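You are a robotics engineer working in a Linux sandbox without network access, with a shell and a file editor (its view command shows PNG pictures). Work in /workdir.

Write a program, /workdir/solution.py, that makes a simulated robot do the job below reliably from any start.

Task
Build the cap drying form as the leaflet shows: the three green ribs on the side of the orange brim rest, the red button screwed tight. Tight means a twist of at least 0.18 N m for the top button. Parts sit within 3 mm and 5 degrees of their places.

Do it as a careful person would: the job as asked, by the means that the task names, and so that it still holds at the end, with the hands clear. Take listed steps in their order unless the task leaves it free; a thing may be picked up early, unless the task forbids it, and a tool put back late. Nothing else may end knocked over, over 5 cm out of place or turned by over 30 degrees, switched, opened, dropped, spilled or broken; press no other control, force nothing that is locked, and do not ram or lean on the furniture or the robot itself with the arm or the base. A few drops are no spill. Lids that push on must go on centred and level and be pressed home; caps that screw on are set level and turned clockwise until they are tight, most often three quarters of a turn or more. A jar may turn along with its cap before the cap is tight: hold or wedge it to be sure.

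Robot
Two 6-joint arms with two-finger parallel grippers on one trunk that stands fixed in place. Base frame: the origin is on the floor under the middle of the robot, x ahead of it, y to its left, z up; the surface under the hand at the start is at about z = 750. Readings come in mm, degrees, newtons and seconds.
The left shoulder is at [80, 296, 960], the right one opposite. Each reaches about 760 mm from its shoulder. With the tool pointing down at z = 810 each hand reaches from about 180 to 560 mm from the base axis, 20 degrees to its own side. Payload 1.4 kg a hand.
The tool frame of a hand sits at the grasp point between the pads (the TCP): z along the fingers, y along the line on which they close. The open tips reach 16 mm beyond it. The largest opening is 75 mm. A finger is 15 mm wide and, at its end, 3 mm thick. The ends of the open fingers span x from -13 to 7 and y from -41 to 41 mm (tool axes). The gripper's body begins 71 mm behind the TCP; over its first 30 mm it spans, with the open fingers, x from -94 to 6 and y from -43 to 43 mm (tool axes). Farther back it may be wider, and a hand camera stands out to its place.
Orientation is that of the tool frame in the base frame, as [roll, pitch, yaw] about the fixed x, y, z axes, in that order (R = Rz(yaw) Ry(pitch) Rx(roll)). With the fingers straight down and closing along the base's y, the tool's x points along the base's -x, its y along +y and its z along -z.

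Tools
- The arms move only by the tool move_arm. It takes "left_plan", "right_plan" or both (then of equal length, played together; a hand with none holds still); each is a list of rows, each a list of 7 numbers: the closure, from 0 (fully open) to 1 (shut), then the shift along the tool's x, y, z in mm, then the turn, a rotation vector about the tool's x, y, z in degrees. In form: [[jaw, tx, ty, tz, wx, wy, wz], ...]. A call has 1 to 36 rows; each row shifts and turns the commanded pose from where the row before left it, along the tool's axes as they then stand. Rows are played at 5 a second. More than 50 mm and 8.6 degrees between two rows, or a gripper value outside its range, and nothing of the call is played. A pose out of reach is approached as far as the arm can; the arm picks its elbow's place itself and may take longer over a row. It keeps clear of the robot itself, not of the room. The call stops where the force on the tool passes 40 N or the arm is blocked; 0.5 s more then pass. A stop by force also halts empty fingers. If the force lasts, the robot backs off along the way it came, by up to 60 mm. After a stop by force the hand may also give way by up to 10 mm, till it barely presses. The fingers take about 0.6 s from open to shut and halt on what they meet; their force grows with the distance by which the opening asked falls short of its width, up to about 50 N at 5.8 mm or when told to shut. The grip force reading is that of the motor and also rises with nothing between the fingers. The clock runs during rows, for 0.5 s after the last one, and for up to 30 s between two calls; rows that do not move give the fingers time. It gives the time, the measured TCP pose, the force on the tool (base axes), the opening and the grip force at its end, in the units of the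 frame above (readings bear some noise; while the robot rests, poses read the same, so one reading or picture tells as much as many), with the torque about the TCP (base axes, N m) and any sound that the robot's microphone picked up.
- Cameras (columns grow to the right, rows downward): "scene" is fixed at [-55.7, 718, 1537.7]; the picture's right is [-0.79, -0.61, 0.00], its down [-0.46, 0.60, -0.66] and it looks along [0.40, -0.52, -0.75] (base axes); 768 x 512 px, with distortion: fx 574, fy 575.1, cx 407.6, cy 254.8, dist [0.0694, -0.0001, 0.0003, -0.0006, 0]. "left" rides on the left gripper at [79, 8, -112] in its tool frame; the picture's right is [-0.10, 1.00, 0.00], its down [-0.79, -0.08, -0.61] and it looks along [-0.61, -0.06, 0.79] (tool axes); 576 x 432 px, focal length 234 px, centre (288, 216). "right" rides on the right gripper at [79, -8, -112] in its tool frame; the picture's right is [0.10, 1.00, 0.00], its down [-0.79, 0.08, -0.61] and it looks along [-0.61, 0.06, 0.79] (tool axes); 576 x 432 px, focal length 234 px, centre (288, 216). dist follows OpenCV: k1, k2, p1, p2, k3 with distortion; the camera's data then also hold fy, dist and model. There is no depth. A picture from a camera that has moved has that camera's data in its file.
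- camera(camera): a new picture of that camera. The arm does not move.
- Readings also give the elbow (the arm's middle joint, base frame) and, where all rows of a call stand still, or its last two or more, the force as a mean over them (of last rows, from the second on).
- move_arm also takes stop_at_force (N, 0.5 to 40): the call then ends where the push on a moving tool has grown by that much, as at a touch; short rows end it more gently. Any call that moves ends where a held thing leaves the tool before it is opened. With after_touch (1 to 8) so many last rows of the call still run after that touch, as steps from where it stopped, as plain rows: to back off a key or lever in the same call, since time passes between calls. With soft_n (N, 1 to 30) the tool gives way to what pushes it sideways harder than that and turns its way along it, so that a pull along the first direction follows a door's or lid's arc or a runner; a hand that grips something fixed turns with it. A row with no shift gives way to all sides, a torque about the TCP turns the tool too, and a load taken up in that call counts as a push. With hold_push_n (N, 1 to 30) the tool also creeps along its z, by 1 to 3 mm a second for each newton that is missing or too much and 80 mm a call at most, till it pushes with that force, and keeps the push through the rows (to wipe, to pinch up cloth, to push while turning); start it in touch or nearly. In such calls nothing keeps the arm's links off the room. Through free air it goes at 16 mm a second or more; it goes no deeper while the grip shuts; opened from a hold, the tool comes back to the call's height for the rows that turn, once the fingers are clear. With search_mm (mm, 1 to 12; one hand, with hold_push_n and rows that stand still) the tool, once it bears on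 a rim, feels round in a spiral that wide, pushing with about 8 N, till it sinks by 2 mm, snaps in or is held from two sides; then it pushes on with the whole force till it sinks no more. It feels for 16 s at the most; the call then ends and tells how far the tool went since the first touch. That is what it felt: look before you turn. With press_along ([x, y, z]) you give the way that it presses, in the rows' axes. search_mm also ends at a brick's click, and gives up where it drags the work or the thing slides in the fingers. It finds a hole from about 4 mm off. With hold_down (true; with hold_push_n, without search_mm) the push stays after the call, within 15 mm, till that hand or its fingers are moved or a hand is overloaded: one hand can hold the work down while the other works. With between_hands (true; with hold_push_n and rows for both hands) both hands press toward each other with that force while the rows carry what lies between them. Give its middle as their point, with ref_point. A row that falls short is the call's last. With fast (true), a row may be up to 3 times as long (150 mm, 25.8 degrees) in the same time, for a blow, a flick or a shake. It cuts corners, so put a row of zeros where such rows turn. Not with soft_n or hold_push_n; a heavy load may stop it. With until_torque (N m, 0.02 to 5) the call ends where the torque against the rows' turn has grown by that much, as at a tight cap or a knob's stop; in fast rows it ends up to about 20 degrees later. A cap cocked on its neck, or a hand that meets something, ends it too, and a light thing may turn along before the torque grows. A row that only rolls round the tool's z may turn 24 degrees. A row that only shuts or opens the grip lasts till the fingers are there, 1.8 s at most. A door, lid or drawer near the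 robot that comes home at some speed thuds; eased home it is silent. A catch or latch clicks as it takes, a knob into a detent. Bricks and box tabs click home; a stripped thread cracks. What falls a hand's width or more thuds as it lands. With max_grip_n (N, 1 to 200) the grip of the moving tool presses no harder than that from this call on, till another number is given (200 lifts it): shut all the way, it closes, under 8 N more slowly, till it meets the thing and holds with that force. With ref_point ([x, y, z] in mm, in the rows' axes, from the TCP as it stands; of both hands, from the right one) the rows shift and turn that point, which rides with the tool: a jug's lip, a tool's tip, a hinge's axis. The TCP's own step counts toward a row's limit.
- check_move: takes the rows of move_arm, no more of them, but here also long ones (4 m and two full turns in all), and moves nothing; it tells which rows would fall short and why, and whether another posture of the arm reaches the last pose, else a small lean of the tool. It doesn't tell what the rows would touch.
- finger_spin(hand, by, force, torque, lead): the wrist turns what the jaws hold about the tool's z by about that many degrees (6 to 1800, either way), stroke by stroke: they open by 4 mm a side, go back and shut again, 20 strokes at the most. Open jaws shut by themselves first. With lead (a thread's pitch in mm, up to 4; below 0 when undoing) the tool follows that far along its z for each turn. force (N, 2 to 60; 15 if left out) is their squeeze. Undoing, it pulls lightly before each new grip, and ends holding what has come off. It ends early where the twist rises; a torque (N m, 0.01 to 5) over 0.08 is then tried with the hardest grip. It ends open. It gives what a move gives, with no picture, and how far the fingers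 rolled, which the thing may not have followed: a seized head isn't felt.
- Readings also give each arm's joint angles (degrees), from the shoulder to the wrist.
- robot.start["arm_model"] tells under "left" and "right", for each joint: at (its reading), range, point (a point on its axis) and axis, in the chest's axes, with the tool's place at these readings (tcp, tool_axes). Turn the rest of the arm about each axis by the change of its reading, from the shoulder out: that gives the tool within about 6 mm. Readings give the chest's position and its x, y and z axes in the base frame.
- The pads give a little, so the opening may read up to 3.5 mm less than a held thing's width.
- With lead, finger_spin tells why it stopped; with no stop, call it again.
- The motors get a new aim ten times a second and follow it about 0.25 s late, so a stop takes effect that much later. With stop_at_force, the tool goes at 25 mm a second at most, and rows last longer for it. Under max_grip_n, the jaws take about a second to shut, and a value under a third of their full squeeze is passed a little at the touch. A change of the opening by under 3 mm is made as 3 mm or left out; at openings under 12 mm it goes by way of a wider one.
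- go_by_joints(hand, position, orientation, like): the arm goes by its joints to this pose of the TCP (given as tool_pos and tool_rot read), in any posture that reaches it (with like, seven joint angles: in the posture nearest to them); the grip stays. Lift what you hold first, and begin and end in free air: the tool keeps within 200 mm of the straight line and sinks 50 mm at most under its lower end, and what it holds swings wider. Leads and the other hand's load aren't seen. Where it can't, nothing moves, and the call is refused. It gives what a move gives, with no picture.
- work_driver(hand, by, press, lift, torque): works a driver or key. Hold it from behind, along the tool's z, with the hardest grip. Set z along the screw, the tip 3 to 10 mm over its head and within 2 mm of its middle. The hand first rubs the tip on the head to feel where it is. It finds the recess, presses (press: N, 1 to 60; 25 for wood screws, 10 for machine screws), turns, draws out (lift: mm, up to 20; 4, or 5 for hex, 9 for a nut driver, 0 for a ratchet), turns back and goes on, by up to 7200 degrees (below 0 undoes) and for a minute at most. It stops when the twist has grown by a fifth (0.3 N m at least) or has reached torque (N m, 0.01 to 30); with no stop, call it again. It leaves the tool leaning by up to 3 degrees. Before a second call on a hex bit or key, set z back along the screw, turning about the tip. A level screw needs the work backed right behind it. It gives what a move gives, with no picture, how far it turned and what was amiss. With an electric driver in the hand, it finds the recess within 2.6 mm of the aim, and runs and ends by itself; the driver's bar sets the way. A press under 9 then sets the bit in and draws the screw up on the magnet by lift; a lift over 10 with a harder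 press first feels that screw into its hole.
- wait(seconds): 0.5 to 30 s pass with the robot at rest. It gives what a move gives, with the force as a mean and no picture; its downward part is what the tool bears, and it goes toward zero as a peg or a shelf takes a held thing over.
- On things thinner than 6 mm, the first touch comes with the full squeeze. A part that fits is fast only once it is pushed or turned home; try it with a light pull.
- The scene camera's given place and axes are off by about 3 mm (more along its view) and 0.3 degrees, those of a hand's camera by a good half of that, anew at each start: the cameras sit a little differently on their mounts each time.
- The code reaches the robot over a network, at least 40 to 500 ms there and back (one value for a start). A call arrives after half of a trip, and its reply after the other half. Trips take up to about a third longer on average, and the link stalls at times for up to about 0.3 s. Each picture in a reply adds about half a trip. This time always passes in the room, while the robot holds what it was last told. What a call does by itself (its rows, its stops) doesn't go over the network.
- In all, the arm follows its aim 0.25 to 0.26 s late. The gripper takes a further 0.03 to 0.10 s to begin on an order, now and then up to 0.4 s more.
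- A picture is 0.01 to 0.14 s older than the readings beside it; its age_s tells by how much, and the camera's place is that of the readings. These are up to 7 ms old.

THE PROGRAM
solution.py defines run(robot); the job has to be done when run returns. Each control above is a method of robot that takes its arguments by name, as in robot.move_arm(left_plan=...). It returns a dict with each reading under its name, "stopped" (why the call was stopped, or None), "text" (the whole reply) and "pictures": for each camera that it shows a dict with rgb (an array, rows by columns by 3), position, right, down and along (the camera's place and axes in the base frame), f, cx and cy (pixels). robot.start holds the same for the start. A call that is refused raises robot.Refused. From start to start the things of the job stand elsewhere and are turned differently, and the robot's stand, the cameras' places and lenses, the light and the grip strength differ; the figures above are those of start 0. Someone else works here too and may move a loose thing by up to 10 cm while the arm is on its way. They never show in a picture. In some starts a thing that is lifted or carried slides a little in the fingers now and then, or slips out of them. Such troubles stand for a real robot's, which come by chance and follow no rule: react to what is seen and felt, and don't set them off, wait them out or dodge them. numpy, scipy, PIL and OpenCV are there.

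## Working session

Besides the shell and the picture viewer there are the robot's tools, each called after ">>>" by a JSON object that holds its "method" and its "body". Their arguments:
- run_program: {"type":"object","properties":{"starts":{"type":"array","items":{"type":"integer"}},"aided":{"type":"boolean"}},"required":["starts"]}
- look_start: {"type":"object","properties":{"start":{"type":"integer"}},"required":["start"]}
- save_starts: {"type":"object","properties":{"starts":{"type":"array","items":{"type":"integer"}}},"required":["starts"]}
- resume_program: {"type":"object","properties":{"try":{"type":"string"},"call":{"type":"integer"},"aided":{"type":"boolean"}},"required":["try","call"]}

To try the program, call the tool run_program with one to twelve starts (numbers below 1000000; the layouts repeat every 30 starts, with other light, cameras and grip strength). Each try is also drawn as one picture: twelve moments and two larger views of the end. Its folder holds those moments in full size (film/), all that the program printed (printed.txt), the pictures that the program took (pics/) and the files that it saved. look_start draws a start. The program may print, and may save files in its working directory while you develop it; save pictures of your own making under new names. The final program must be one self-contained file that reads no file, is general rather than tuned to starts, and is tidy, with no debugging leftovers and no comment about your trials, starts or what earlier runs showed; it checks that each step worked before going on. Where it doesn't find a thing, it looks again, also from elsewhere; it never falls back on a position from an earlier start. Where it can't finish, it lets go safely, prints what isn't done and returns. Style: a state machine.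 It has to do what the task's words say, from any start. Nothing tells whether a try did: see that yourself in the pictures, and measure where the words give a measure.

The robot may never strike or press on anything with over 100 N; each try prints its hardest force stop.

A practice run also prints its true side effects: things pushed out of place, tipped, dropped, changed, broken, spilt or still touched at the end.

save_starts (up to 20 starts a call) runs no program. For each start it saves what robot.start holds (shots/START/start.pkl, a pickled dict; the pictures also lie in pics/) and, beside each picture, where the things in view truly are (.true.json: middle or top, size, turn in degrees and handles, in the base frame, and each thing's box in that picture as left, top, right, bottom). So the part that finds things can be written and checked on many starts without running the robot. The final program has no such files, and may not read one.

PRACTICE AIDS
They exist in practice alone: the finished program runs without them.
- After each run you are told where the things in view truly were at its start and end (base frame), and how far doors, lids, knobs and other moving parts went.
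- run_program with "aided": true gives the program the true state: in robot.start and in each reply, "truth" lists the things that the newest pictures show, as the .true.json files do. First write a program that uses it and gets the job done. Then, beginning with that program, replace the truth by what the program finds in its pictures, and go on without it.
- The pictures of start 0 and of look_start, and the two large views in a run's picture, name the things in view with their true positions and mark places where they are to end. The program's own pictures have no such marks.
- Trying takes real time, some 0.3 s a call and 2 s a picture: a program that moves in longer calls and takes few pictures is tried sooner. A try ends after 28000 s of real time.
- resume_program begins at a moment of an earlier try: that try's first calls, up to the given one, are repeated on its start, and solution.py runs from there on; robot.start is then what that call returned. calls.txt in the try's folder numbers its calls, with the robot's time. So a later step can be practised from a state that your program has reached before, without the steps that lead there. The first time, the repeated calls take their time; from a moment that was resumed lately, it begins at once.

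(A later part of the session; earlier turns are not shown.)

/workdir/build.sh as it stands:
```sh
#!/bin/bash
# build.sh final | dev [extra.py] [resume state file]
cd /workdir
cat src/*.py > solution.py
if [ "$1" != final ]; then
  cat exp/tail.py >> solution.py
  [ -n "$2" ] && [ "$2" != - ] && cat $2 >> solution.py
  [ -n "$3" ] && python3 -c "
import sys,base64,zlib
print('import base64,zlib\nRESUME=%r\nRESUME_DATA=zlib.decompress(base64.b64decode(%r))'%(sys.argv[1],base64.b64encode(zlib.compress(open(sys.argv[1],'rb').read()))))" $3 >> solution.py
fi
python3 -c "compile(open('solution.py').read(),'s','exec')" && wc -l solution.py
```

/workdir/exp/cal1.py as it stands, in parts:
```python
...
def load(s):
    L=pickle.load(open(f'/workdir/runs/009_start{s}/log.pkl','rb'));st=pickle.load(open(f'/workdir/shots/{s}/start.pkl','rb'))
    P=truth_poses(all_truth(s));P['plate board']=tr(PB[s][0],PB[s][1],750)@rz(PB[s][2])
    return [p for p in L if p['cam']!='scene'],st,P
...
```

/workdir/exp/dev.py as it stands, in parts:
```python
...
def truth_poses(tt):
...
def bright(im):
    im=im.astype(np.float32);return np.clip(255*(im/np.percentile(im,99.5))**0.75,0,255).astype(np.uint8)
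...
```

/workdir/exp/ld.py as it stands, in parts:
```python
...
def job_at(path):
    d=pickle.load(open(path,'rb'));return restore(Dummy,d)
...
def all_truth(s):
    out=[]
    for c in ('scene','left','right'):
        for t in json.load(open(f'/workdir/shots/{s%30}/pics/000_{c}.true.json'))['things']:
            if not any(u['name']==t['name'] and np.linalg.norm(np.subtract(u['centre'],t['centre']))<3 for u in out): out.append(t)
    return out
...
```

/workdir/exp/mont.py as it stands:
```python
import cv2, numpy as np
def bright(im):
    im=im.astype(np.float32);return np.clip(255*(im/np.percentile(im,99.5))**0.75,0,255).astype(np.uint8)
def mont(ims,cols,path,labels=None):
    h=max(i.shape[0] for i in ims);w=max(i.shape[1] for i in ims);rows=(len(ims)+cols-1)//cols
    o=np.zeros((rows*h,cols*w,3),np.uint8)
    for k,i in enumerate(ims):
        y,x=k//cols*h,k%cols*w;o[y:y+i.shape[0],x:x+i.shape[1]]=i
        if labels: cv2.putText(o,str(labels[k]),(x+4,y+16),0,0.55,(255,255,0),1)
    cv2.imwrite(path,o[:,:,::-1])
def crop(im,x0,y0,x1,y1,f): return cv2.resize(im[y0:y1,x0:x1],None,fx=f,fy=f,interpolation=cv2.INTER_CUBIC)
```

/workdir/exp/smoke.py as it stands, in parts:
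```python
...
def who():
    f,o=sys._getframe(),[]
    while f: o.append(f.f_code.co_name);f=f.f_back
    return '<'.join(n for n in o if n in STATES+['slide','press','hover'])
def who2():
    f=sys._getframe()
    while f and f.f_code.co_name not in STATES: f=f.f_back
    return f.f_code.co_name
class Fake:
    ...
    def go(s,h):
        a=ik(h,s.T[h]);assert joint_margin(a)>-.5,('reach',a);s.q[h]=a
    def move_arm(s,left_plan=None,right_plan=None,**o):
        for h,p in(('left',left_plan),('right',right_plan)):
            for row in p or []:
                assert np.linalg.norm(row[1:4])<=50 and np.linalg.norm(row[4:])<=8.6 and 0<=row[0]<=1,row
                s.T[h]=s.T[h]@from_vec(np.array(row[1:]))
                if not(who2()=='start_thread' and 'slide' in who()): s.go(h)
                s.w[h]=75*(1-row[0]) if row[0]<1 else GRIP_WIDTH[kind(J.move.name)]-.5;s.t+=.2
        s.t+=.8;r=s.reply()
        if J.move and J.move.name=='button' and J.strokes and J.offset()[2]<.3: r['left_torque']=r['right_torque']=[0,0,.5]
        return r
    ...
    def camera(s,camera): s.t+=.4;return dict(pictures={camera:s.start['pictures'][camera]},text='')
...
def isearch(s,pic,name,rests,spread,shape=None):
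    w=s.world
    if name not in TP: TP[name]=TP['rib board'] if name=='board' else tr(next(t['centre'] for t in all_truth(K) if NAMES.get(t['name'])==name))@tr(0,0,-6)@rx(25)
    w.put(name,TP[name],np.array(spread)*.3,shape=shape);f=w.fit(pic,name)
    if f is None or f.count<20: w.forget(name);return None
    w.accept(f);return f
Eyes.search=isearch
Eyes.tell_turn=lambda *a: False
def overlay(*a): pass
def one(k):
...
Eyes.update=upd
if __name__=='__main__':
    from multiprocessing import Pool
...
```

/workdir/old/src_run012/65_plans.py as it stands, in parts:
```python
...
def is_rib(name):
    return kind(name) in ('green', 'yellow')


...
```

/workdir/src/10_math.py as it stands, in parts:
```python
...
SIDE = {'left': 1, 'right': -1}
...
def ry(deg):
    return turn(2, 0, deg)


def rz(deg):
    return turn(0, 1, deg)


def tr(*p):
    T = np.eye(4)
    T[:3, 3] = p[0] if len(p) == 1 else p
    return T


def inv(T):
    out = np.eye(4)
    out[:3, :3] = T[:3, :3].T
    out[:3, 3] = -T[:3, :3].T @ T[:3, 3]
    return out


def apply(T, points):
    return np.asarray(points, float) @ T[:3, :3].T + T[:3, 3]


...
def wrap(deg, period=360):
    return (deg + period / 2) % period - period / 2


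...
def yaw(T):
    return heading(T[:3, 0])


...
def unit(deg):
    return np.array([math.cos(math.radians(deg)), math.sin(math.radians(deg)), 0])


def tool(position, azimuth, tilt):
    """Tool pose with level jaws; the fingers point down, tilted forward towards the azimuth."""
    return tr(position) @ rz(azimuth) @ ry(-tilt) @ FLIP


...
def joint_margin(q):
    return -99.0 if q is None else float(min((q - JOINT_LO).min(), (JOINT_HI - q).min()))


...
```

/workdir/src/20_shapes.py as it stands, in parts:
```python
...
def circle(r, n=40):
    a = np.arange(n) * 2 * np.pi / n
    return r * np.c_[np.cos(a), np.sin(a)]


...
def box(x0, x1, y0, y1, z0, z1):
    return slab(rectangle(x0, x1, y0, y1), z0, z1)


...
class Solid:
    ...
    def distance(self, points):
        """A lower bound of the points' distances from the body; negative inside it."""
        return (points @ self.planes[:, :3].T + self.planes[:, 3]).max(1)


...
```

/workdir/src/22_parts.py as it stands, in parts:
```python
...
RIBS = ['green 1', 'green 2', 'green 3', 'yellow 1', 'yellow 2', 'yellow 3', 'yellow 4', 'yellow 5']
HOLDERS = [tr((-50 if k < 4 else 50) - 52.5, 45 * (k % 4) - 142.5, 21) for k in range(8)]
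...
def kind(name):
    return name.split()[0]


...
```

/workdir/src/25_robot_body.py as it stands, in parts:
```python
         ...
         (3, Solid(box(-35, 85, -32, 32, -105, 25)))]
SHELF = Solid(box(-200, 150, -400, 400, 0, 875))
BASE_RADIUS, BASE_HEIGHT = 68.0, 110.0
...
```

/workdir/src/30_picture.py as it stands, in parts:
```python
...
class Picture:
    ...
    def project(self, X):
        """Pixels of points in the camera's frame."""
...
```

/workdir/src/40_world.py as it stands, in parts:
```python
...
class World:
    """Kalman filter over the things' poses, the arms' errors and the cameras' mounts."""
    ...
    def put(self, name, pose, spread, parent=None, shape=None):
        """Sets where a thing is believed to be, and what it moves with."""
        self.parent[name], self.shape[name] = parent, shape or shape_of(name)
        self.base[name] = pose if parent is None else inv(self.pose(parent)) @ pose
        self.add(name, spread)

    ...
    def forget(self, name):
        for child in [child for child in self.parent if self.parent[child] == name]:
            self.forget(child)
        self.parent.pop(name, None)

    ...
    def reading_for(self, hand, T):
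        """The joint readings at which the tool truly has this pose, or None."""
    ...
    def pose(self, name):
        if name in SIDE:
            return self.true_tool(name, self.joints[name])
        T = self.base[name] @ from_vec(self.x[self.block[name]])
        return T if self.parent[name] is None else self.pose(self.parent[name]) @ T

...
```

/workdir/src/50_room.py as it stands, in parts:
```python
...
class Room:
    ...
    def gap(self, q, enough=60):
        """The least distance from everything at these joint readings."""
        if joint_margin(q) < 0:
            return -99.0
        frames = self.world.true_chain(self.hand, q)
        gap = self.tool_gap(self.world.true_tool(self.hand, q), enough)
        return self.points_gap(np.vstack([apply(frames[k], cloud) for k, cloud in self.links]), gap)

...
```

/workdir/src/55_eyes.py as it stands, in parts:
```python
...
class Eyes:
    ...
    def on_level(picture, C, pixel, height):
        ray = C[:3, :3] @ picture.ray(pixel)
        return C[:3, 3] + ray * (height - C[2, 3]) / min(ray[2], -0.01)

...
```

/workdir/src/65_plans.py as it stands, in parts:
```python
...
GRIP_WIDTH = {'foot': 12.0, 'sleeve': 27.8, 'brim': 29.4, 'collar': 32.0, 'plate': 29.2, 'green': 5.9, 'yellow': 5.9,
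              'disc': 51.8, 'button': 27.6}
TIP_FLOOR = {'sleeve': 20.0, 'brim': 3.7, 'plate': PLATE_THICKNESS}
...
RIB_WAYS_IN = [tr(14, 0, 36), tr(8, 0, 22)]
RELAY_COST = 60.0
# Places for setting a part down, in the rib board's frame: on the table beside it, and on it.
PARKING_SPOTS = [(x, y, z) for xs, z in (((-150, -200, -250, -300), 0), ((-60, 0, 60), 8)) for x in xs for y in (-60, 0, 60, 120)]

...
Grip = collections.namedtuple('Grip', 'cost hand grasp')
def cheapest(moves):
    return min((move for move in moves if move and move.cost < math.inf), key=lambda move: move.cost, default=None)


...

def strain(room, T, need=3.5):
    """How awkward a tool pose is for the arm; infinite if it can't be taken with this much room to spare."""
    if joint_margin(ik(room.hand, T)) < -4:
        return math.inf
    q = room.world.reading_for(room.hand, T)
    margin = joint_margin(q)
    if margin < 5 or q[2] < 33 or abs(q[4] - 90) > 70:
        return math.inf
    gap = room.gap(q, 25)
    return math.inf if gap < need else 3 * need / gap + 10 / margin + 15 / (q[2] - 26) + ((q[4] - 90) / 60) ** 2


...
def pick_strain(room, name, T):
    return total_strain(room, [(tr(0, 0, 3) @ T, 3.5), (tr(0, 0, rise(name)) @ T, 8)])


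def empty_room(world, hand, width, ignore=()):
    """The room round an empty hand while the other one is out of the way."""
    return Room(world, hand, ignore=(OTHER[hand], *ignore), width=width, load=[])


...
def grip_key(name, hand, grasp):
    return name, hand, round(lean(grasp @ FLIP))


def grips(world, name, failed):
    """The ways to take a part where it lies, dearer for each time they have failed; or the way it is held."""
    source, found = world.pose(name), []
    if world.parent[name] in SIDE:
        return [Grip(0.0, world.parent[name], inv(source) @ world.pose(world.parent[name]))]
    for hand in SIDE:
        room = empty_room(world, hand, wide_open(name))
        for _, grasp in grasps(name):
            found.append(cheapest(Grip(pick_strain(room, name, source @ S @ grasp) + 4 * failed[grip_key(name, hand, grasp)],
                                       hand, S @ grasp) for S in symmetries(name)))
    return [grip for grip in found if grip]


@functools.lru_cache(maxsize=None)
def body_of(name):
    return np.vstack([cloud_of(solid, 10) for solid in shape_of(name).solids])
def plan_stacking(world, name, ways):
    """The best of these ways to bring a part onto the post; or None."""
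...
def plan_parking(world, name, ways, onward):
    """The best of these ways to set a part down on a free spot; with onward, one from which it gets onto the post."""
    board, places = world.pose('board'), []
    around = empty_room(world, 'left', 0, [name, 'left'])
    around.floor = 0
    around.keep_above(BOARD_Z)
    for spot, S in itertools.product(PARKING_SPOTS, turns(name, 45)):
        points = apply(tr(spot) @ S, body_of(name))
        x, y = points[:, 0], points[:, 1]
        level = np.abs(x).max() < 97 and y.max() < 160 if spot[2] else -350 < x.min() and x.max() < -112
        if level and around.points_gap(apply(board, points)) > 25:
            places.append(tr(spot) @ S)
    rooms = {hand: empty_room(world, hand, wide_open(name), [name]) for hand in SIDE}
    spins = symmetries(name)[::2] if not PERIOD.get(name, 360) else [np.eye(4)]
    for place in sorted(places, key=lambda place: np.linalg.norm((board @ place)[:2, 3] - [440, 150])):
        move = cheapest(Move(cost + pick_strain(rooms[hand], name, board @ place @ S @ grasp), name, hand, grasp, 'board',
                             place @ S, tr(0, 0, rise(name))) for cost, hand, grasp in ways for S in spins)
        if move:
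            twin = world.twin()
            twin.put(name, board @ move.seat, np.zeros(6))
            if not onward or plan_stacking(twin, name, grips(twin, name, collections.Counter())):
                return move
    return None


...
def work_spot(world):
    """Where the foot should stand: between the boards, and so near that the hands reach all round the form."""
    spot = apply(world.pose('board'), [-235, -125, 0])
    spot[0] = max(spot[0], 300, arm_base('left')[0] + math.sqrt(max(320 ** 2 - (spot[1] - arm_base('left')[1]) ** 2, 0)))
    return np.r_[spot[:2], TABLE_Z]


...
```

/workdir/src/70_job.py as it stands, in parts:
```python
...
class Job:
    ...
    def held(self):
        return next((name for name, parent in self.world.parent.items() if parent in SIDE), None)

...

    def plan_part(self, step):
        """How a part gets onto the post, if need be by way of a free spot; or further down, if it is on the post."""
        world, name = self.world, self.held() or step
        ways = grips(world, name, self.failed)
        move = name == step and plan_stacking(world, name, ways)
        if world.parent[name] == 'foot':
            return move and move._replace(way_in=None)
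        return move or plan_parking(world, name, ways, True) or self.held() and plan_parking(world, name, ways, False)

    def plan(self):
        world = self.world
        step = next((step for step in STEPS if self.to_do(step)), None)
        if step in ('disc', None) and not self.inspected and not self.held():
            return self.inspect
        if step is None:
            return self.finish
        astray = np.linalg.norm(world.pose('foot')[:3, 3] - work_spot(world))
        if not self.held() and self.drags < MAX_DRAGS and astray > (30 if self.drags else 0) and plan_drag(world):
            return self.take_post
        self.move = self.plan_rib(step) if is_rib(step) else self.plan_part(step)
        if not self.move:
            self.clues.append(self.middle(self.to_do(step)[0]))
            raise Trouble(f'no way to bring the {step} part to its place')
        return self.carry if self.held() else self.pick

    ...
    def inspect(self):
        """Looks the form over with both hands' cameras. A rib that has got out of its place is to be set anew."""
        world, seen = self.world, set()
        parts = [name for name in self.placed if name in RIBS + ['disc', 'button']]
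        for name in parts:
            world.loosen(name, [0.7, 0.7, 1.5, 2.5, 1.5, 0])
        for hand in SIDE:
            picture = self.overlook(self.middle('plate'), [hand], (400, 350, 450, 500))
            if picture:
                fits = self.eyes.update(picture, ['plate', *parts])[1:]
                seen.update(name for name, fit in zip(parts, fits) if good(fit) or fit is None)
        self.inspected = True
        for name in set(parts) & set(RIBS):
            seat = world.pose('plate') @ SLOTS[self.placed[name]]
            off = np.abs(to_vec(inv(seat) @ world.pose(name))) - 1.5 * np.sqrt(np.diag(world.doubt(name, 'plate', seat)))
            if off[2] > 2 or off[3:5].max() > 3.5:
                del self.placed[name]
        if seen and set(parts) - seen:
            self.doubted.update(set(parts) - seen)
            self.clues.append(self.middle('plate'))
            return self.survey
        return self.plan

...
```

```bash
cd /workdir && export OMP_NUM_THREADS=1 OPENBLAS_NUM_THREADS=1; cat > exp/t13.py <<'E'
exec(open('/workdir/exp/ld.py').read())
for k in range(30):
    TP=truth_poses(all_truth(k));B=TP['board']
    print(k,B[:2,3].round(),round(yaw(B)),' '.join(f"{n[:2]}{apply(inv(B),TP[n][:3,3])[:2].round().astype(int)}"+(f"@{wrap(yaw(TP[n])-yaw(B)):.0f}" if n=='brim' else '') for n in ('sleeve','collar','disc','button','brim','plate','foot') if n in TP))
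E
python3 exp/t13.py
```

```text
0 [422.  36.] -89 sl[ 34 106] co[-27 142] di[-75  55] bu[86 48] br[-416  -97]@178 pl[-471   74] fo[-229   14]
1 [ 460. -170.] -90 sl[  6 132] co[81 82] di[-83  41] bu[ 82 143] br[-393 -123]@-178 pl[-458   44] fo[-226   20]
2 [ 527. -158.] -92 sl[53 46] co[-67 104] di[ 28 104] bu[ 82 142] br[-399  -98]@-179 pl[-464   70] fo[-233  -60]
3 [ 360. -120.] -90 sl[-82 143] co[88 93] di[19 80] bu[-59  34] br[-585 -136]@15 pl[-489   87] fo[-247  -32]
4 [ 460. -120.] -90 sl[ 63 152] co[ -7 168] di[-73  84] bu[59 57] br[-440  -95]@-180 pl[-478   74] fo[-242    4]
5 [484.  48.] -93 sl[ 9 44] co[-52 122] di[-60  53] bu[71 97] br[-487 -186]@14 pl[-455   -2] fo[-229   33]
6 [ 410. -170.] -90 sl[-27  62] co[-73 169] di[ 43 159] bu[32 33] br[-392  -85]@-171 pl[-486   94] fo[-244  111]
7 [ 460. -170.] -90 sl[-78  60] co[75 44] di[ 8 67] bu[-64 157] br[-419  -77]@-176 pl[-489   88] fo[-244   19]
8 [460. -19.] -90 sl[-81 142] co[ 55 118] di[-50  86] bu[65 32] br[-574  -77]@2 pl[-470  100] fo[-235  -30]
9 [ 510. -170.] -90 sl[63 46] co[ 6 37] di[ 28 105] bu[-45  75] br[-412 -103]@-180 pl[-472   66] fo[-237   84]
10 [460. -20.] -90 sl[ 34 148] co[ 86 121] di[-30  69] bu[86 31] br[-638 -167]@32 pl[-489   73] fo[-228   49]
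11 [460. -64.] -86 sl[67 31] co[ 12 138] di[-21  70] bu[ 81 143] br[-462 -162]@114 pl[-478   91] fo[-239  -21]
12 [411.  39.] -88 sl[-44  70] co[-56 145] di[41 73] bu[ 45 144] br[-345  -88]@178 pl[-464   75] fo[-216  -30]
13 [459.  26.] -91 sl[-43  54] co[-26 142] di[ 28 105] bu[33 35] br[-425 -133]@-180 pl[-490   52] fo[-216   69]
14 [ 410. -120.] -90 sl[-82 143] co[91 43] di[ 49 149] bu[-30  58] br[-381 -114]@175 pl[-469   79] fo[-241   65]
15 [460. -20.] -90 sl[-59  85] co[-26 143] di[ 28 105] bu[ 9 47] br[-431  -84]@-164 pl[-501   92] fo[-229  -19]
16 [ 460. -170.] -90 sl[-77 117] co[-26 143] di[ 62 144] bu[16 48] br[-524 -181]@48 pl[-471   70] fo[-251   99]
17 [456. -15.] -88 sl[-28  47] co[-56  96] di[ 42 152] bu[88 58] br[-503 -159]@138 pl[-462   89] fo[-201  106]
18 [460.  31.] -90 sl[ 29 130] co[-75  96] di[41 62] bu[-14 154] br[-430  -96]@-180 pl[-491   72] fo[-230   14]
19 [ 408. -113.] -92 sl[-9 33] co[-32  93] di[ 27 105] bu[ 81 144] br[-412 -114]@-178 pl[-479   52] fo[-229   65]
20 [ 467. -164.] -92 sl[-72 147] co[-45  61] di[25 71] bu[ -4 142] br[-417 -108]@-179 pl[-481   60] fo[-235    6]
21 [ 460. -170.] -90 sl[81 42] co[-26 143] di[ 61 126] bu[-57  86] br[-412 -159]@114 pl[-482   93] fo[-236  -48]
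22 [ 360. -120.] -90 sl[-82 143] co[56 84] di[-42  78] bu[ 65 155] br[-425  -88]@-179 pl[-488   80] fo[-243   24]
23 [413.  36.] -93 sl[  0 154] co[-41  55] di[56 43] bu[-71 145] br[-492 -170]@166 pl[-472   39] fo[-214   12]
24 [ 460. -170.] -90 sl[-8 34] co[-26 143] di[ 49 145] bu[-61  89] br[-416 -155]@98 pl[-473   95] fo[-222   -7]
25 [ 457. -118.] -93 sl[-83 142] co[-51  80] di[ 27 141] bu[91 27] br[-415 -111]@177 pl[-488   70] fo[-244    0]
26 [404. -18.] -92 sl[-36 153] co[-57  65] di[17 85] bu[ 0 25] br[-420 -102]@178 pl[-475   70] fo[-247   -2]
27 [ 360. -120.] -90 sl[-82 143] co[87 80] di[-24 117] bu[-63  48] br[-431 -116]@174 pl[-472   57] fo[-262  100]
28 [ 360. -120.] -90 sl[-69  87] co[ -2 159] di[-3 75] bu[84 67] br[-396 -128]@-180 pl[-456   40] fo[-217    6]
29 [ 360. -120.] -90 sl[-77 101] co[-30 159] di[ 41 143] bu[-48  37] br[-404 -176]@87 pl[-470   69] fo[-236   33]
```

View /workdir/shots/9/pics/000_scene.png

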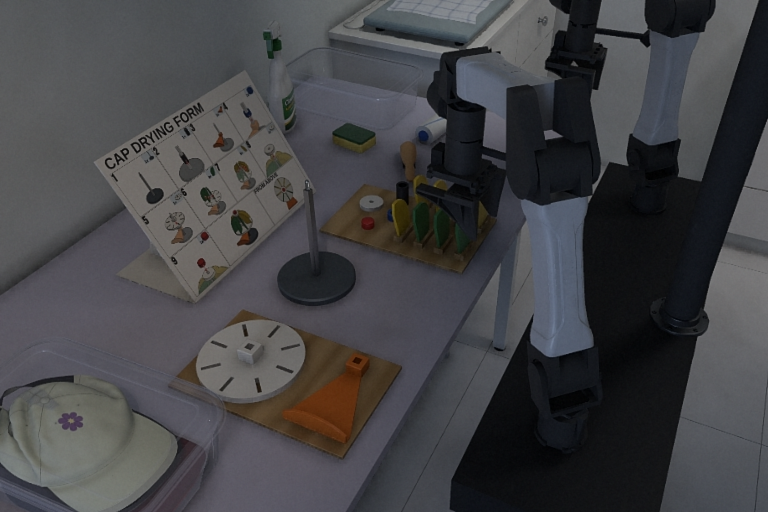

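```bash
cd /workdir && export OMP_NUM_THREADS=1 OPENBLAS_NUM_THREADS=1; python3 - <<'E'
import re
p='/workdir/src/65_plans.py';s=open(p).read()
s=s.replace("""PARKING_SPOTS = [(x, y, z) for xs, z in (((-150, -200, -250, -300), 0), ((-60, 0, 60), 8)) for x in xs for y in (-60, 0, 60, 120)]""",
"""PARKING_SPOTS = [*itertools.product((-132, -165, -200, -250, -300), (-60, -30, 0, 30, 60, 120), [0]),
                 *itertools.product((150, 190), (-130, -80), [0]), *itertools.product((-60, 0, 60), (-60, 0, 60, 120), [8])]""")
s=s.replace("else -350 < x.min() and x.max() < -112","else x.min() > -350 and np.abs(x).min() > 112 and y.min() > -170")
open(p,'w').write(s)
E
cat > exp/t14.py <<'E'
exec(open('/workdir/exp/ld.py').read())
# random layouts: share without a grip
start=pickle.load(open('/workdir/shots/0/start.pkl','rb'))
def trial(seed):
    r=np.random.default_rng(seed);w=World(start)
    while True:
        b=[r.uniform(355,530),r.uniform(-172,50)]
        if b[0]-490<(30-b[1])*0.2: break
    B=tr(*b,750)@rz(-90+r.uniform(-3,3));w.put('board',B,np.zeros(6))
    for n,H in zip(RIBS,HOLDERS): w.put(n,B@H,np.zeros(6),'board')
    P={}
    for n in ('disc','sleeve','collar','button'):
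        while True:
            p=np.array([r.uniform(-85,88),r.uniform(42 if n=='disc' else 30,158)])
            if all(np.linalg.norm(p-q)>(65 if k=='disc' else 55) for k,q in P.items()): break
        P[n]=p;w.put(n,B@tr(*p,8),np.zeros(6))
    w.put('foot',tr(work_spot(w)),np.zeros(6));w.put('plate',B@tr(-475,75,8),np.zeros(6));w.put('brim',B@tr(-420,-100,8)@rz(180),np.zeros(6))
    out=[]
    for n in ('sleeve','collar','disc','button'):
        if n=='disc':
            for k in RIBS: w.forget(k)
        g=grips(w,n,collections.Counter())
        if not g: out.append(f'{seed} {n} nogrip {np.round(b)} {P[n].round()}')
        elif not (plan_stacking(w,n,g) or plan_parking(w,n,g,True)): out.append(f'{seed} {n} noway {np.round(b)} {P[n].round()}')
        w.forget(n)
    return out
if __name__=='__main__':
    from multiprocessing import Pool
    with Pool(2) as p: res=p.map(trial,[int(a) for a in sys.argv[2:]] or range(int(sys.argv[1])),1)
    print('\n'.join(l for o in res for l in o));print(sum(map(bool,res)),'of',len(res))
E
time python3 exp/t14.py 200
```

```text
31 sleeve nogrip [ 513. -157.] [-78.  37.]
31 collar nogrip [ 513. -157.] [ 85. 120.]
69 sleeve nogrip [457. -55.] [-9. 31.]
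96 collar nogrip [483.  -9.] [ 81. 146.]
110 collar nogrip [480. -61.] [-39.  38.]
130 sleeve nogrip [ 434. -155.] [-6. 31.]
143 collar nogrip [427.  45.] [-30.  36.]
151 sleeve nogrip [441. -92.] [-2. 31.]
159 collar nogrip [497. -44.] [-27.  43.]
196 sleeve nogrip [509. -79.] [-83.  40.]
196 collar nogrip [509. -79.] [-21.  43.]
197 sleeve nogrip [495. -45.] [-81.  31.]
10 of 200
real	2m25.870s
user	4m47.353s
sys	0m0.110s
```

```bash
cd /workdir && export OMP_NUM_THREADS=1 OPENBLAS_NUM_THREADS=1; cat > exp/t15.py <<'E'
exec(open('/workdir/exp/t14.py').read().split("if __name__")[0])
def G(tilts,extra):
    def grasps(name):
        return [(0.0, tool([-4, 0, TIP_FLOOR.get(name, 0) + up+ 2.5 + unit(tilt) @ [16, 7, 0]], 0, tilt)) for tilt in tilts for up in (extra if name=='sleeve' else [0])]
    return grasps
g0,s0,w0,r0=grasps,symmetries,wide_open,rise
T0=(12, 20, 28, 36, 42, 48, 54, 62);T1=(0,4,8,12,16, 20,24, 28,32, 36, 42, 48, 54, 62)
def run1(v):
    global grasps,symmetries,wide_open,rise
    grasps=G(T1 if 't' in v else T0,(0,12) if 'h' in v else (0,))
    symmetries=(lambda name:[rz(a) for a in range(0,360,10)]) if 'a' in v else s0
    wide_open=(lambda name:GRIP_WIDTH[kind(name)]+16) if 'w' in v else w0
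    rise=(lambda name:24) if 'r' in v else r0
    return v,[' '.join(l.split()[:3]) for s in (31,69,96,110,130,143,151,159,196,197) for l in trial(s)]
from multiprocessing import Pool
with Pool(2,maxtasksperchild=1) as p:
    for v,o in p.map(run1,['t','a','w','h','r','ta','tah','tahw','tahwr'],1): print(v,len(o),o)
E
time python3 exp/t15.py
```

```text
t 7 ['31 collar nogrip', '96 collar nogrip', '110 collar nogrip', '159 collar nogrip', '196 sleeve nogrip', '196 collar nogrip', '197 sleeve nogrip']
a 3 ['110 collar nogrip', '196 sleeve nogrip', '197 sleeve nogrip']
w 5 ['31 sleeve nogrip', '110 collar nogrip', '159 collar nogrip', '196 collar nogrip', '197 sleeve nogrip']
h 6 ['31 collar nogrip', '96 collar nogrip', '110 collar nogrip', '143 collar nogrip', '159 collar nogrip', '196 collar nogrip']
r 11 ['31 sleeve nogrip', '31 collar nogrip', '69 sleeve nogrip', '110 collar nogrip', '130 sleeve nogrip', '143 collar nogrip', '151 sleeve nogrip', '159 collar nogrip', '196 sleeve nogrip', '196 collar nogrip', '197 sleeve nogrip']
ta 1 ['196 sleeve nogrip']
tah 0 []
tahw 0 []
tahwr 0 []
real	2m12.554s
user	4m14.158s
sys	0m0.133s
```

```bash
cd /workdir && export OMP_NUM_THREADS=1 OPENBLAS_NUM_THREADS=1; cat > exp/t16.py <<'E'
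exec(open('/workdir/exp/ld.py').read())
k=int(sys.argv[1])
start=pickle.load(open(f'/workdir/shots/{k}/start.pkl','rb'));w=World(start)
p=Picture('scene',start['pictures']['scene']);C=w.camera(p)[0]
im=cv2.resize(bright(p.raw),None,fx=2,fy=2,interpolation=cv2.INTER_CUBIC)
def line(a,b,c):
    X=apply(inv(C),np.linspace(a,b,30));X=X[X[:,2]>30];cv2.polylines(im,[np.int32((p.project(X)+.5)*2)],False,c,1,cv2.LINE_AA)
for z,c in ((875,(255,0,0)),):
    line([150,-400,z],[150,400,z],c);line([150,400,z],[-200,400,z],c)
line([150,-400,750],[150,600,750],(0,255,0))
cv2.imwrite('/workdir/v/m.png',im[:,:,::-1])
E
python3 exp/t16.py 29
```

```text
(no output)
```

View /workdir/v/m.png

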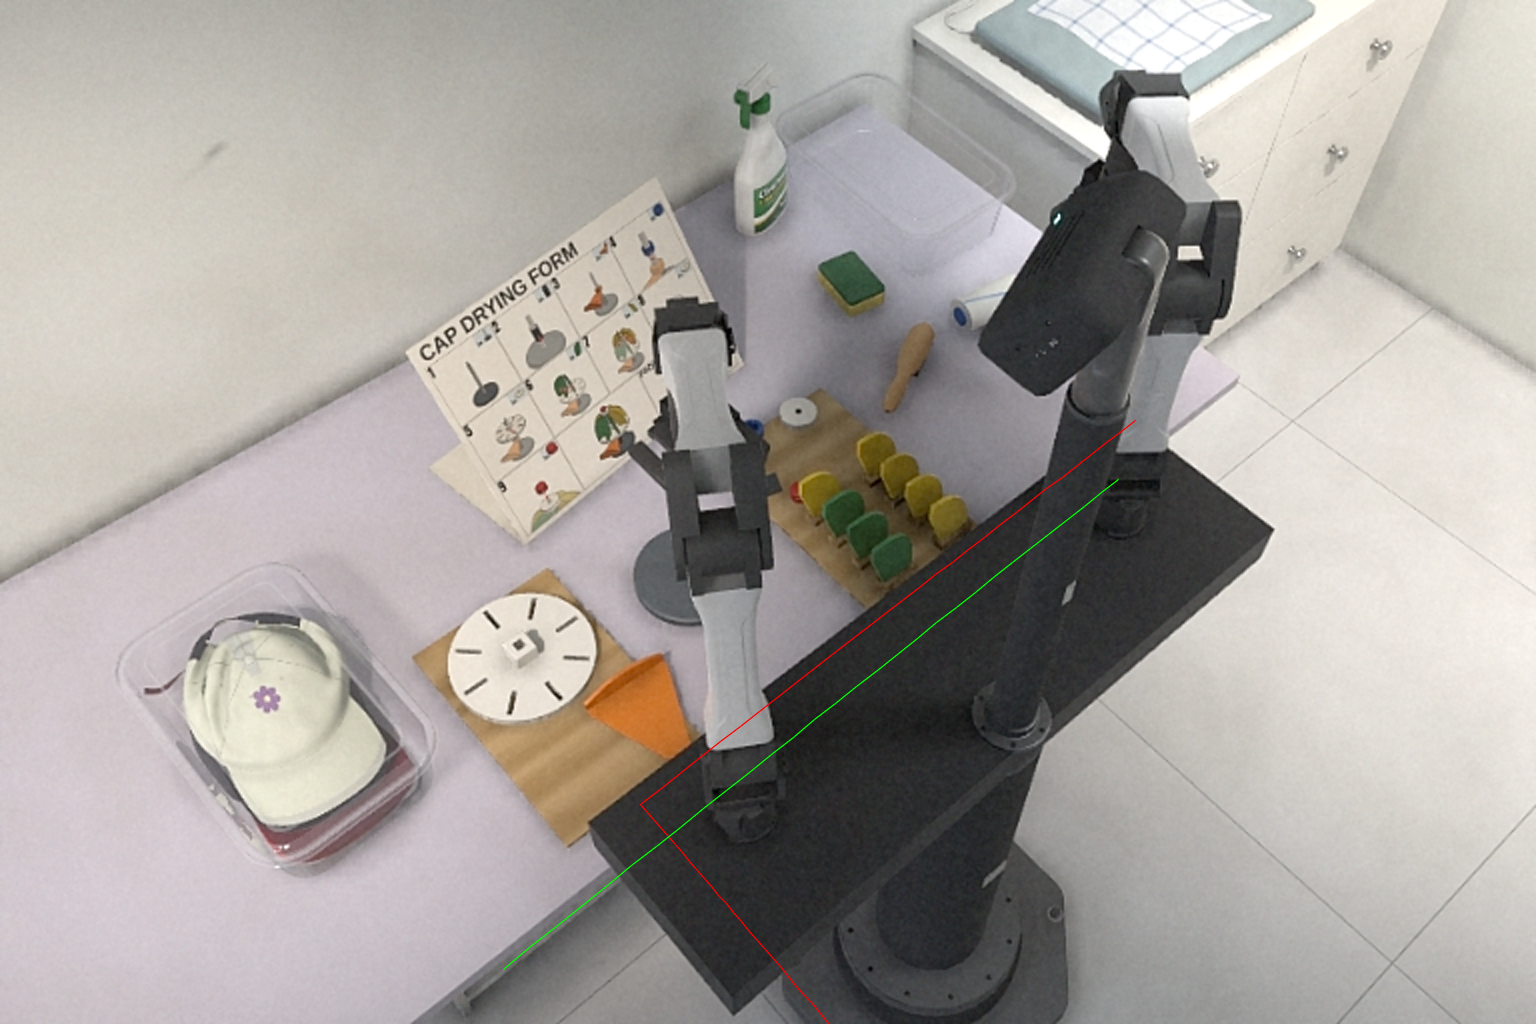

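```bash
cd /workdir && export OMP_NUM_THREADS=1 OPENBLAS_NUM_THREADS=1; cat > exp/t17.py <<'E'
exec(open('/workdir/exp/ld.py').read())
start=pickle.load(open(f'/workdir/shots/29/start.pkl','rb'));w=World(start)
p=Picture('scene',start['pictures']['scene']);C=w.camera(p)[0];print(C[:3,3])
for z in (860,875,885,895,905):
    print(z,[Eyes.on_level(p,C,np.array(px)/2-.25,z)[:2].round() for px in ((590,823),(735,988),(1273,529),(1168,450),(1040,480),(745,815),(1120,510),(1012,712),(737,1012))])
for k in (9,0,5,13):
    start=pickle.load(open(f'/workdir/shots/{k}/start.pkl','rb'));w=World(start)
    p=Picture('scene',start['pictures']['scene']);C=w.camera(p)[0];print(k,C[:3,3].round())
    if k==9:
        for z in (860,875,885,895,905): print(z,[Eyes.on_level(p,C,np.array(px),z)[:2].round() for px in ((457,464),(608,162),(700,180),(558,430),(646,200))])
E
python3 exp/t17.py
```

```text
[-447.7  678.7 2286. ]
860 [array([174., 450.]), array([-62., 444.]), array([ -69., -406.]), array([  96., -405.]), array([ 171., -248.]), array([ 71., 321.]), array([  73., -288.]), array([-33.,  16.]), array([-82., 457.])]
875 [array([168., 453.]), array([-66., 447.]), array([ -73., -394.]), array([  90., -394.]), array([ 164., -238.]), array([ 66., 324.]), array([  68., -278.]), array([-38.,  23.]), array([-85., 460.])]
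885 [array([163., 454.]), array([-69., 448.]), array([ -76., -387.]), array([  86., -386.]), array([ 160., -231.]), array([ 62., 327.]), array([  64., -271.]), array([-41.,  27.]), array([-88., 461.])]
895 [array([159., 456.]), array([-72., 450.]), array([ -79., -379.]), array([  82., -379.]), array([ 156., -225.]), array([ 58., 329.]), array([  60., -264.]), array([-43.,  32.]), array([-91., 463.])]
905 [array([155., 457.]), array([-75., 452.]), array([ -81., -372.]), array([  78., -371.]), array([ 151., -218.]), array([ 55., 332.]), array([  57., -257.]), array([-46.,  37.]), array([-93., 464.])]
9 [ -19.  934. 1634.]
860 [array([163., 415.]), array([ 166., -411.]), array([ -15., -420.]), array([ 62., 306.]), array([  67., -301.])]
875 [array([159., 425.]), array([ 163., -385.]), array([ -15., -394.]), array([ 60., 318.]), array([  65., -278.])]
885 [array([157., 432.]), array([ 160., -368.]), array([ -15., -376.]), array([ 59., 326.]), array([  64., -262.])]
895 [array([154., 438.]), array([ 158., -351.]), array([ -15., -359.]), array([ 58., 334.]), array([  63., -246.])]
905 [array([152., 445.]), array([ 156., -333.]), array([ -15., -342.]), array([ 57., 343.]), array([  62., -230.])]
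0 [ -56.  718. 1538.]
5 [-414. 1381. 1762.]
13 [  63. 1156. 1699.]
```

```bash
cd /workdir && export OMP_NUM_THREADS=1 OPENBLAS_NUM_THREADS=1; python3 - <<'E'
p='/workdir/src/65_plans.py';s=open(p).read()
a=s.index('def grasps(name):');b=s.index('def strain(')
s=s[:a]+'''def grasps(name, thorough=False):
    """(cost, tool pose in the part's frame), leaving out those that a turn of the part's own symmetry gives."""
    if is_rib(name):
        return [(abs(tilt - 10) / 30 + z / 12 - 5, tool([x, 0, z], azimuth, tilt))
                for azimuth in (0, 180) for tilt in range(-20, 41, 10) for x, z in ((56, 60), (50, 74))]
    heights = [TIP_FLOOR.get(name, 0) + 2.5 + up for up in ((0, 12) if thorough and name == 'sleeve' else (0,))]
    return [(0.0, tool([-4 - min(tilt, 0) / 4, 0, height + unit(abs(tilt)) @ [16, 7, 0]], 0, tilt))
            for tilt in TILTS + (MORE_TILTS if thorough else []) for height in heights]


def symmetries(name, step=20):
    return [rz(angle) for angle in range(0, 360, 360 if is_rib(name) else 90 if name in ('brim', 'plate') else step)]


'''+s[b:]
a=s.index('    for hand in SIDE:\n        room = empty_room(world, hand, wide_open(name))\n');b=s.index('@functools.lru_cache(maxsize=None)\ndef body_of')
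s=s[:a]+'''    for hand in SIDE:
        room = empty_room(world, hand, wide_open(name))
        for _, grasp in grasps(name, thorough):
            found.append(cheapest(Grip(pick_strain(room, name, source @ S @ grasp) + 4 * failed[grip_key(name, hand, grasp)],
                                       hand, S @ grasp) for S in symmetries(name, 10 if thorough else 20)))
    return [grip for grip in found if grip]


'''+s[b:]
s=s.replace("def grips(world, name, failed):","def grips(world, name, failed, thorough=False):")
s=s.replace("RELAY_COST = 60.0\n","RELAY_COST = 60.0\nTILTS, MORE_TILTS = [12, 20, 28, 36, 42, 48, 54, 62], [-32, -24, -16, -8, 0, 4, 8, 16, 24, 32]\n")
open(p,'w').write(s)
p='/workdir/src/70_job.py';s=open(p).read()
a=s.index('    def plan_part(self, step):');b=s.index('    def plan(self):')
s=s[:a]+'''    def plan_part(self, step, thorough=False):
        """How a part gets onto the post, if need be by way of a free spot; or further down, if it is on the post."""
        world, name = self.world, self.held() or step
        ways = grips(world, name, self.failed, thorough)
        move = name == step and plan_stacking(world, name, ways)
        if world.parent[name] == 'foot':
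            return move and move._replace(way_in=None)
        return move or plan_parking(world, name, ways, True) or self.held() and plan_parking(world, name, ways, False)

'''+s[b:]
s=s.replace("else self.plan_part(step)\n","else self.plan_part(step) or self.plan_part(step, True)\n")
open(p,'w').write(s)
p='/workdir/src/25_robot_body.py';s=open(p).read()
s=s.replace("box(-200, 150, -400, 400, 0, 875)","box(-80, 163, -425, 425, 812, 862)")
open(p,'w').write(s)
p='/workdir/exp/smoke.py';s=open(p).read()
s=s.replace("Eyes.tell_turn=lambda *a: False","Eyes.tell_turn=lambda *a: False\nEyes.reconsider=lambda *a: None")
s=s.replace("    w.put(name,TP[name],","    if TP[name][2,3]<752 and name=='collar': TP[name]=tr(TP[name][0,3],TP[name][1,3],764)@ry(25)@tr(0,0,-7.7)\n    w.put(name,TP[name],")
s=s.replace("if not(who2()=='start_thread' and 'slide' in who()): s.go(h)","if not(who2()=='start_thread' and 'slide' in who()): s.go(h)")
open(p,'w').write(s)
E
./build.sh dev; (time python3 exp/smoke.py 29 9 6 4 2 3 11 14 19 26) 2>&1 | cut -c1-200 | awk '!seen[$0]++' | head -70
```

```text
2410 solution.py
29: 70 plan: no way to bring the brim part to its place
73 plan: no way to bring the brim part to its place
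75 plan: no way to bring the brim part to its place
77 plan: no way to bring the brim part to its place
79 plan: no way to bring the brim part to its place
81 plan: no way to bring the brim part to its place
83 plan: no way to bring the brim part to its place
85 plan: no way to bring the brim part to its place
87 plan: no way to bring the brim part to its place
Stopped: no way to bring the brim part to its place. Not done: brim, collar, plate, green, yellow, disc, button
end at call 88 clock 231.19999999999686 cpu 7
6: The form is built.
end at call 546 clock 1529.600000000155 cpu 36
9: The form is built.
end at call 613 clock 1702.600000000185 cpu 48
4: The form is built.
end at call 539 clock 1478.4000000001445 cpu 34
2: The form is built.
end at call 610 clock 1688.800000000182 cpu 45
3: The form is built.
end at call 548 clock 1529.6000000001536 cpu 40
11: The form is built.
end at call 546 clock 1490.2000000001462 cpu 33
14: The form is built.
end at call 542 clock 1493.4000000001465 cpu 39
19: The form is built.
end at call 552 clock 1500.2000000001476 cpu 43
26: The form is built.
end at call 509 clock 1357.2000000001217 cpu 32

real	3m11.177s
user	5m51.373s
sys	0m6.477s
```

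```bash
cd /workdir && export OMP_NUM_THREADS=1 OPENBLAS_NUM_THREADS=1; cat > exp/t18.py <<'E'
exec(open('/workdir/exp/ld.py').read())
J=job_at(sys.argv[1]);w=J.world;name=sys.argv[2]
src=w.pose(name);print(src[:3,3],yaw(src))
for hand in SIDE:
    room=empty_room(w,hand,float(sys.argv[3]))
    for _,g in grasps(name,True):
        for S in symmetries(name):
            o=[]
            for up in (3,rise(name)):
                T=tr(0,0,up)@src@S@g;q=w.reading_for(hand,T)
                if joint_margin(q)>0:
                    pts=apply(T,room.cloud)
                    o.append(f'm{joint_margin(q):.0f} q2={q[2]:.0f} q4={q[4]:.0f} gap{room.gap(q,25):.1f} shelf{SHELF.distance(pts).min():.0f}')
            if len(o)==2: print(hand,round(yaw(S)),round(math.degrees(math.asin(g[0,2]))),o)
E
python3 exp/t18.py /tmp/smoke/29/st/0070.pkl brim 59 | awk '{print}' | head -70
```

```text
[183.58 284.21 758.  ] -3.0000393170416597
left 0 12 ['m7 q2=168 q4=91 gap-65.4 shelf-8', 'm13 q2=162 q4=91 gap-65.4 shelf-1']
left 90 12 ['m10 q2=165 q4=102 gap-24.8 shelf-25', 'm15 q2=160 q4=102 gap-21.0 shelf-21']
left -90 12 ['m9 q2=166 q4=78 gap-24.8 shelf-25', 'm15 q2=160 q4=78 gap-20.5 shelf-20']
left 0 20 ['m1 q2=174 q4=92 gap-65.9 shelf-16', 'm8 q2=167 q4=92 gap-65.9 shelf-6']
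left 90 20 ['m11 q2=164 q4=109 gap-24.6 shelf-25', 'm14 q2=159 q4=109 gap-21.1 shelf-21']
left -90 20 ['m10 q2=165 q4=70 gap-24.6 shelf-25', 'm15 q2=160 q4=70 gap-19.8 shelf-20']
left 90 28 ['m2 q2=161 q4=116 gap-24.2 shelf-24', 'm2 q2=157 q4=116 gap-21.6 shelf-22']
left -90 28 ['m11 q2=163 q4=63 gap-24.2 shelf-24', 'm11 q2=159 q4=63 gap-21.6 shelf-22']
left 0 -32 ['m38 q2=130 q4=89 gap8.8 shelf20', 'm31 q2=129 q4=89 gap8.5 shelf8']
left 90 -32 ['m23 q2=152 q4=68 gap-24.1 shelf-24', 'm24 q2=151 q4=68 gap-24.3 shelf-24']
left -90 -32 ['m26 q2=149 q4=111 gap-24.3 shelf-24', 'm27 q2=148 q4=111 gap-24.4 shelf-24']
left 0 -24 ['m38 q2=137 q4=89 gap11.4 shelf18', 'm36 q2=135 q4=89 gap8.0 shelf8']
left 90 -24 ['m18 q2=157 q4=72 gap-24.5 shelf-25', 'm20 q2=155 q4=72 gap-23.6 shelf-24']
left -90 -24 ['m21 q2=154 q4=107 gap-24.8 shelf-25', 'm23 q2=152 q4=107 gap-24.7 shelf-25']
left 0 -16 ['m31 q2=144 q4=89 gap-11.9 shelf16', 'm33 q2=142 q4=89 gap-11.9 shelf8']
left 90 -16 ['m14 q2=161 q4=77 gap-24.3 shelf-24', 'm17 q2=158 q4=77 gap-21.3 shelf-21']
left -90 -16 ['m17 q2=158 q4=103 gap-24.3 shelf-24', 'm20 q2=155 q4=103 gap-22.7 shelf-23']
left 0 -8 ['m24 q2=151 q4=90 gap-33.3 shelf12', 'm27 q2=148 q4=90 gap-33.3 shelf8']
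left 90 -8 ['m11 q2=164 q4=83 gap-24.9 shelf-25', 'm15 q2=160 q4=83 gap-21.5 shelf-22']
left -90 -8 ['m13 q2=162 q4=97 gap-24.9 shelf-25', 'm17 q2=158 q4=97 gap-22.7 shelf-23']
left 0 0 ['m17 q2=158 q4=90 gap-54.2 shelf6', 'm21 q2=154 q4=90 gap-54.2 shelf6']
left 90 0 ['m9 q2=166 q4=90 gap-24.7 shelf-25', 'm14 q2=161 q4=90 gap-21.8 shelf-22']
left -90 0 ['m10 q2=165 q4=90 gap-24.5 shelf-25', 'm15 q2=160 q4=90 gap-22.2 shelf-22']
left 0 4 ['m14 q2=161 q4=90 gap-62.9 shelf1', 'm18 q2=157 q4=90 gap-62.9 shelf4']
left 90 4 ['m9 q2=166 q4=94 gap-24.6 shelf-25', 'm14 q2=161 q4=94 gap-21.6 shelf-22']
left -90 4 ['m10 q2=165 q4=86 gap-24.6 shelf-25', 'm15 q2=160 q4=86 gap-21.8 shelf-22']
left 0 8 ['m10 q2=165 q4=91 gap-66.3 shelf-4', 'm15 q2=160 q4=91 gap-66.3 shelf1']
left 90 8 ['m9 q2=166 q4=98 gap-24.7 shelf-25', 'm14 q2=161 q4=98 gap-20.9 shelf-21']
left -90 8 ['m9 q2=166 q4=82 gap-24.7 shelf-25', 'm15 q2=160 q4=82 gap-20.8 shelf-21']
left 0 16 ['m4 q2=171 q4=91 gap-64.9 shelf-13', 'm10 q2=165 q4=91 gap-64.9 shelf-4']
left 90 16 ['m10 q2=165 q4=106 gap-24.5 shelf-25', 'm15 q2=160 q4=106 gap-21.0 shelf-21']
left -90 16 ['m9 q2=166 q4=74 gap-24.5 shelf-25', 'm15 q2=160 q4=74 gap-20.0 shelf-20']
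left 90 24 ['m8 q2=163 q4=113 gap-25.0 shelf-25', 'm8 q2=158 q4=113 gap-21.1 shelf-21']
left -90 24 ['m11 q2=164 q4=66 gap-25.0 shelf-25', 'm16 q2=159 q4=66 gap-20.3 shelf-20']
left -90 32 ['m5 q2=162 q4=60 gap-24.7 shelf-25', 'm5 q2=158 q4=60 gap-21.7 shelf-22']
right 90 28 ['m15 q2=39 q4=85 gap-24.2 shelf-24', 'm9 q2=33 q4=85 gap-21.6 shelf-22']
right 90 36 ['m38 q2=62 q4=84 gap-24.6 shelf-25', 'm35 q2=59 q4=84 gap-24.4 shelf-24']
right 90 42 ['m49 q2=73 q4=83 gap-24.9 shelf-25', 'm48 q2=72 q4=83 gap-22.4 shelf-22']
right 90 48 ['m58 q2=82 q4=82 gap-24.6 shelf-25', 'm57 q2=81 q4=82 gap-24.6 shelf-25']
right 90 54 ['m65 q2=90 q4=81 gap-24.2 shelf-24', 'm65 q2=89 q4=81 gap-22.9 shelf-23']
right 90 62 ['m55 q2=97 q4=80 gap-24.4 shelf-24', 'm61 q2=98 q4=80 gap-24.9 shelf-25']
right 90 32 ['m28 q2=52 q4=85 gap-24.7 shelf-25', 'm25 q2=49 q4=85 gap-23.2 shelf-23']
```

```bash
cd /workdir && export OMP_NUM_THREADS=1 OPENBLAS_NUM_THREADS=1; cat > exp/t19.py <<'E'
exec(open('/workdir/exp/ld.py').read())
print({t['name'] for k in range(30) for t in all_truth(k)})
ims=[]
for k in (0,3,10,29,9,12):
    start=pickle.load(open(f'/workdir/shots/{k}/start.pkl','rb'));w=World(start);B=truth_poses(all_truth(k))['board']
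    p=Picture('scene',start['pictures']['scene']);C=w.camera(p)[0]
    xs,ys=np.meshgrid(np.arange(-700,300,2.),np.arange(250,-300,-2.));P=apply(inv(C)@B,np.c_[xs.ravel(),ys.ravel(),np.full(xs.size,4)]);uv=np.float32(p.project(P)).reshape(*xs.shape,2)
    im=cv2.remap(bright(p.raw),uv[...,0],uv[...,1],cv2.INTER_LINEAR)
    for x in range(-700,300,100):
        for y in range(-200,250,100): cv2.circle(im,((x+700)//2,(250-y)//2),2,(255,0,0),-1)
    ims.append(im)
mont(ims,3,'/workdir/v/m.png',(0,3,10,29,9,12))
E
python3 exp/t19.py
```

```text
{'brim rest', 'top button', 'crown disc', 'plate board', 'green rib', 'form foot', 'lint roller', 'short collar', 'band plate', 'rib board', 'yellow rib', 'long sleeve'}
```

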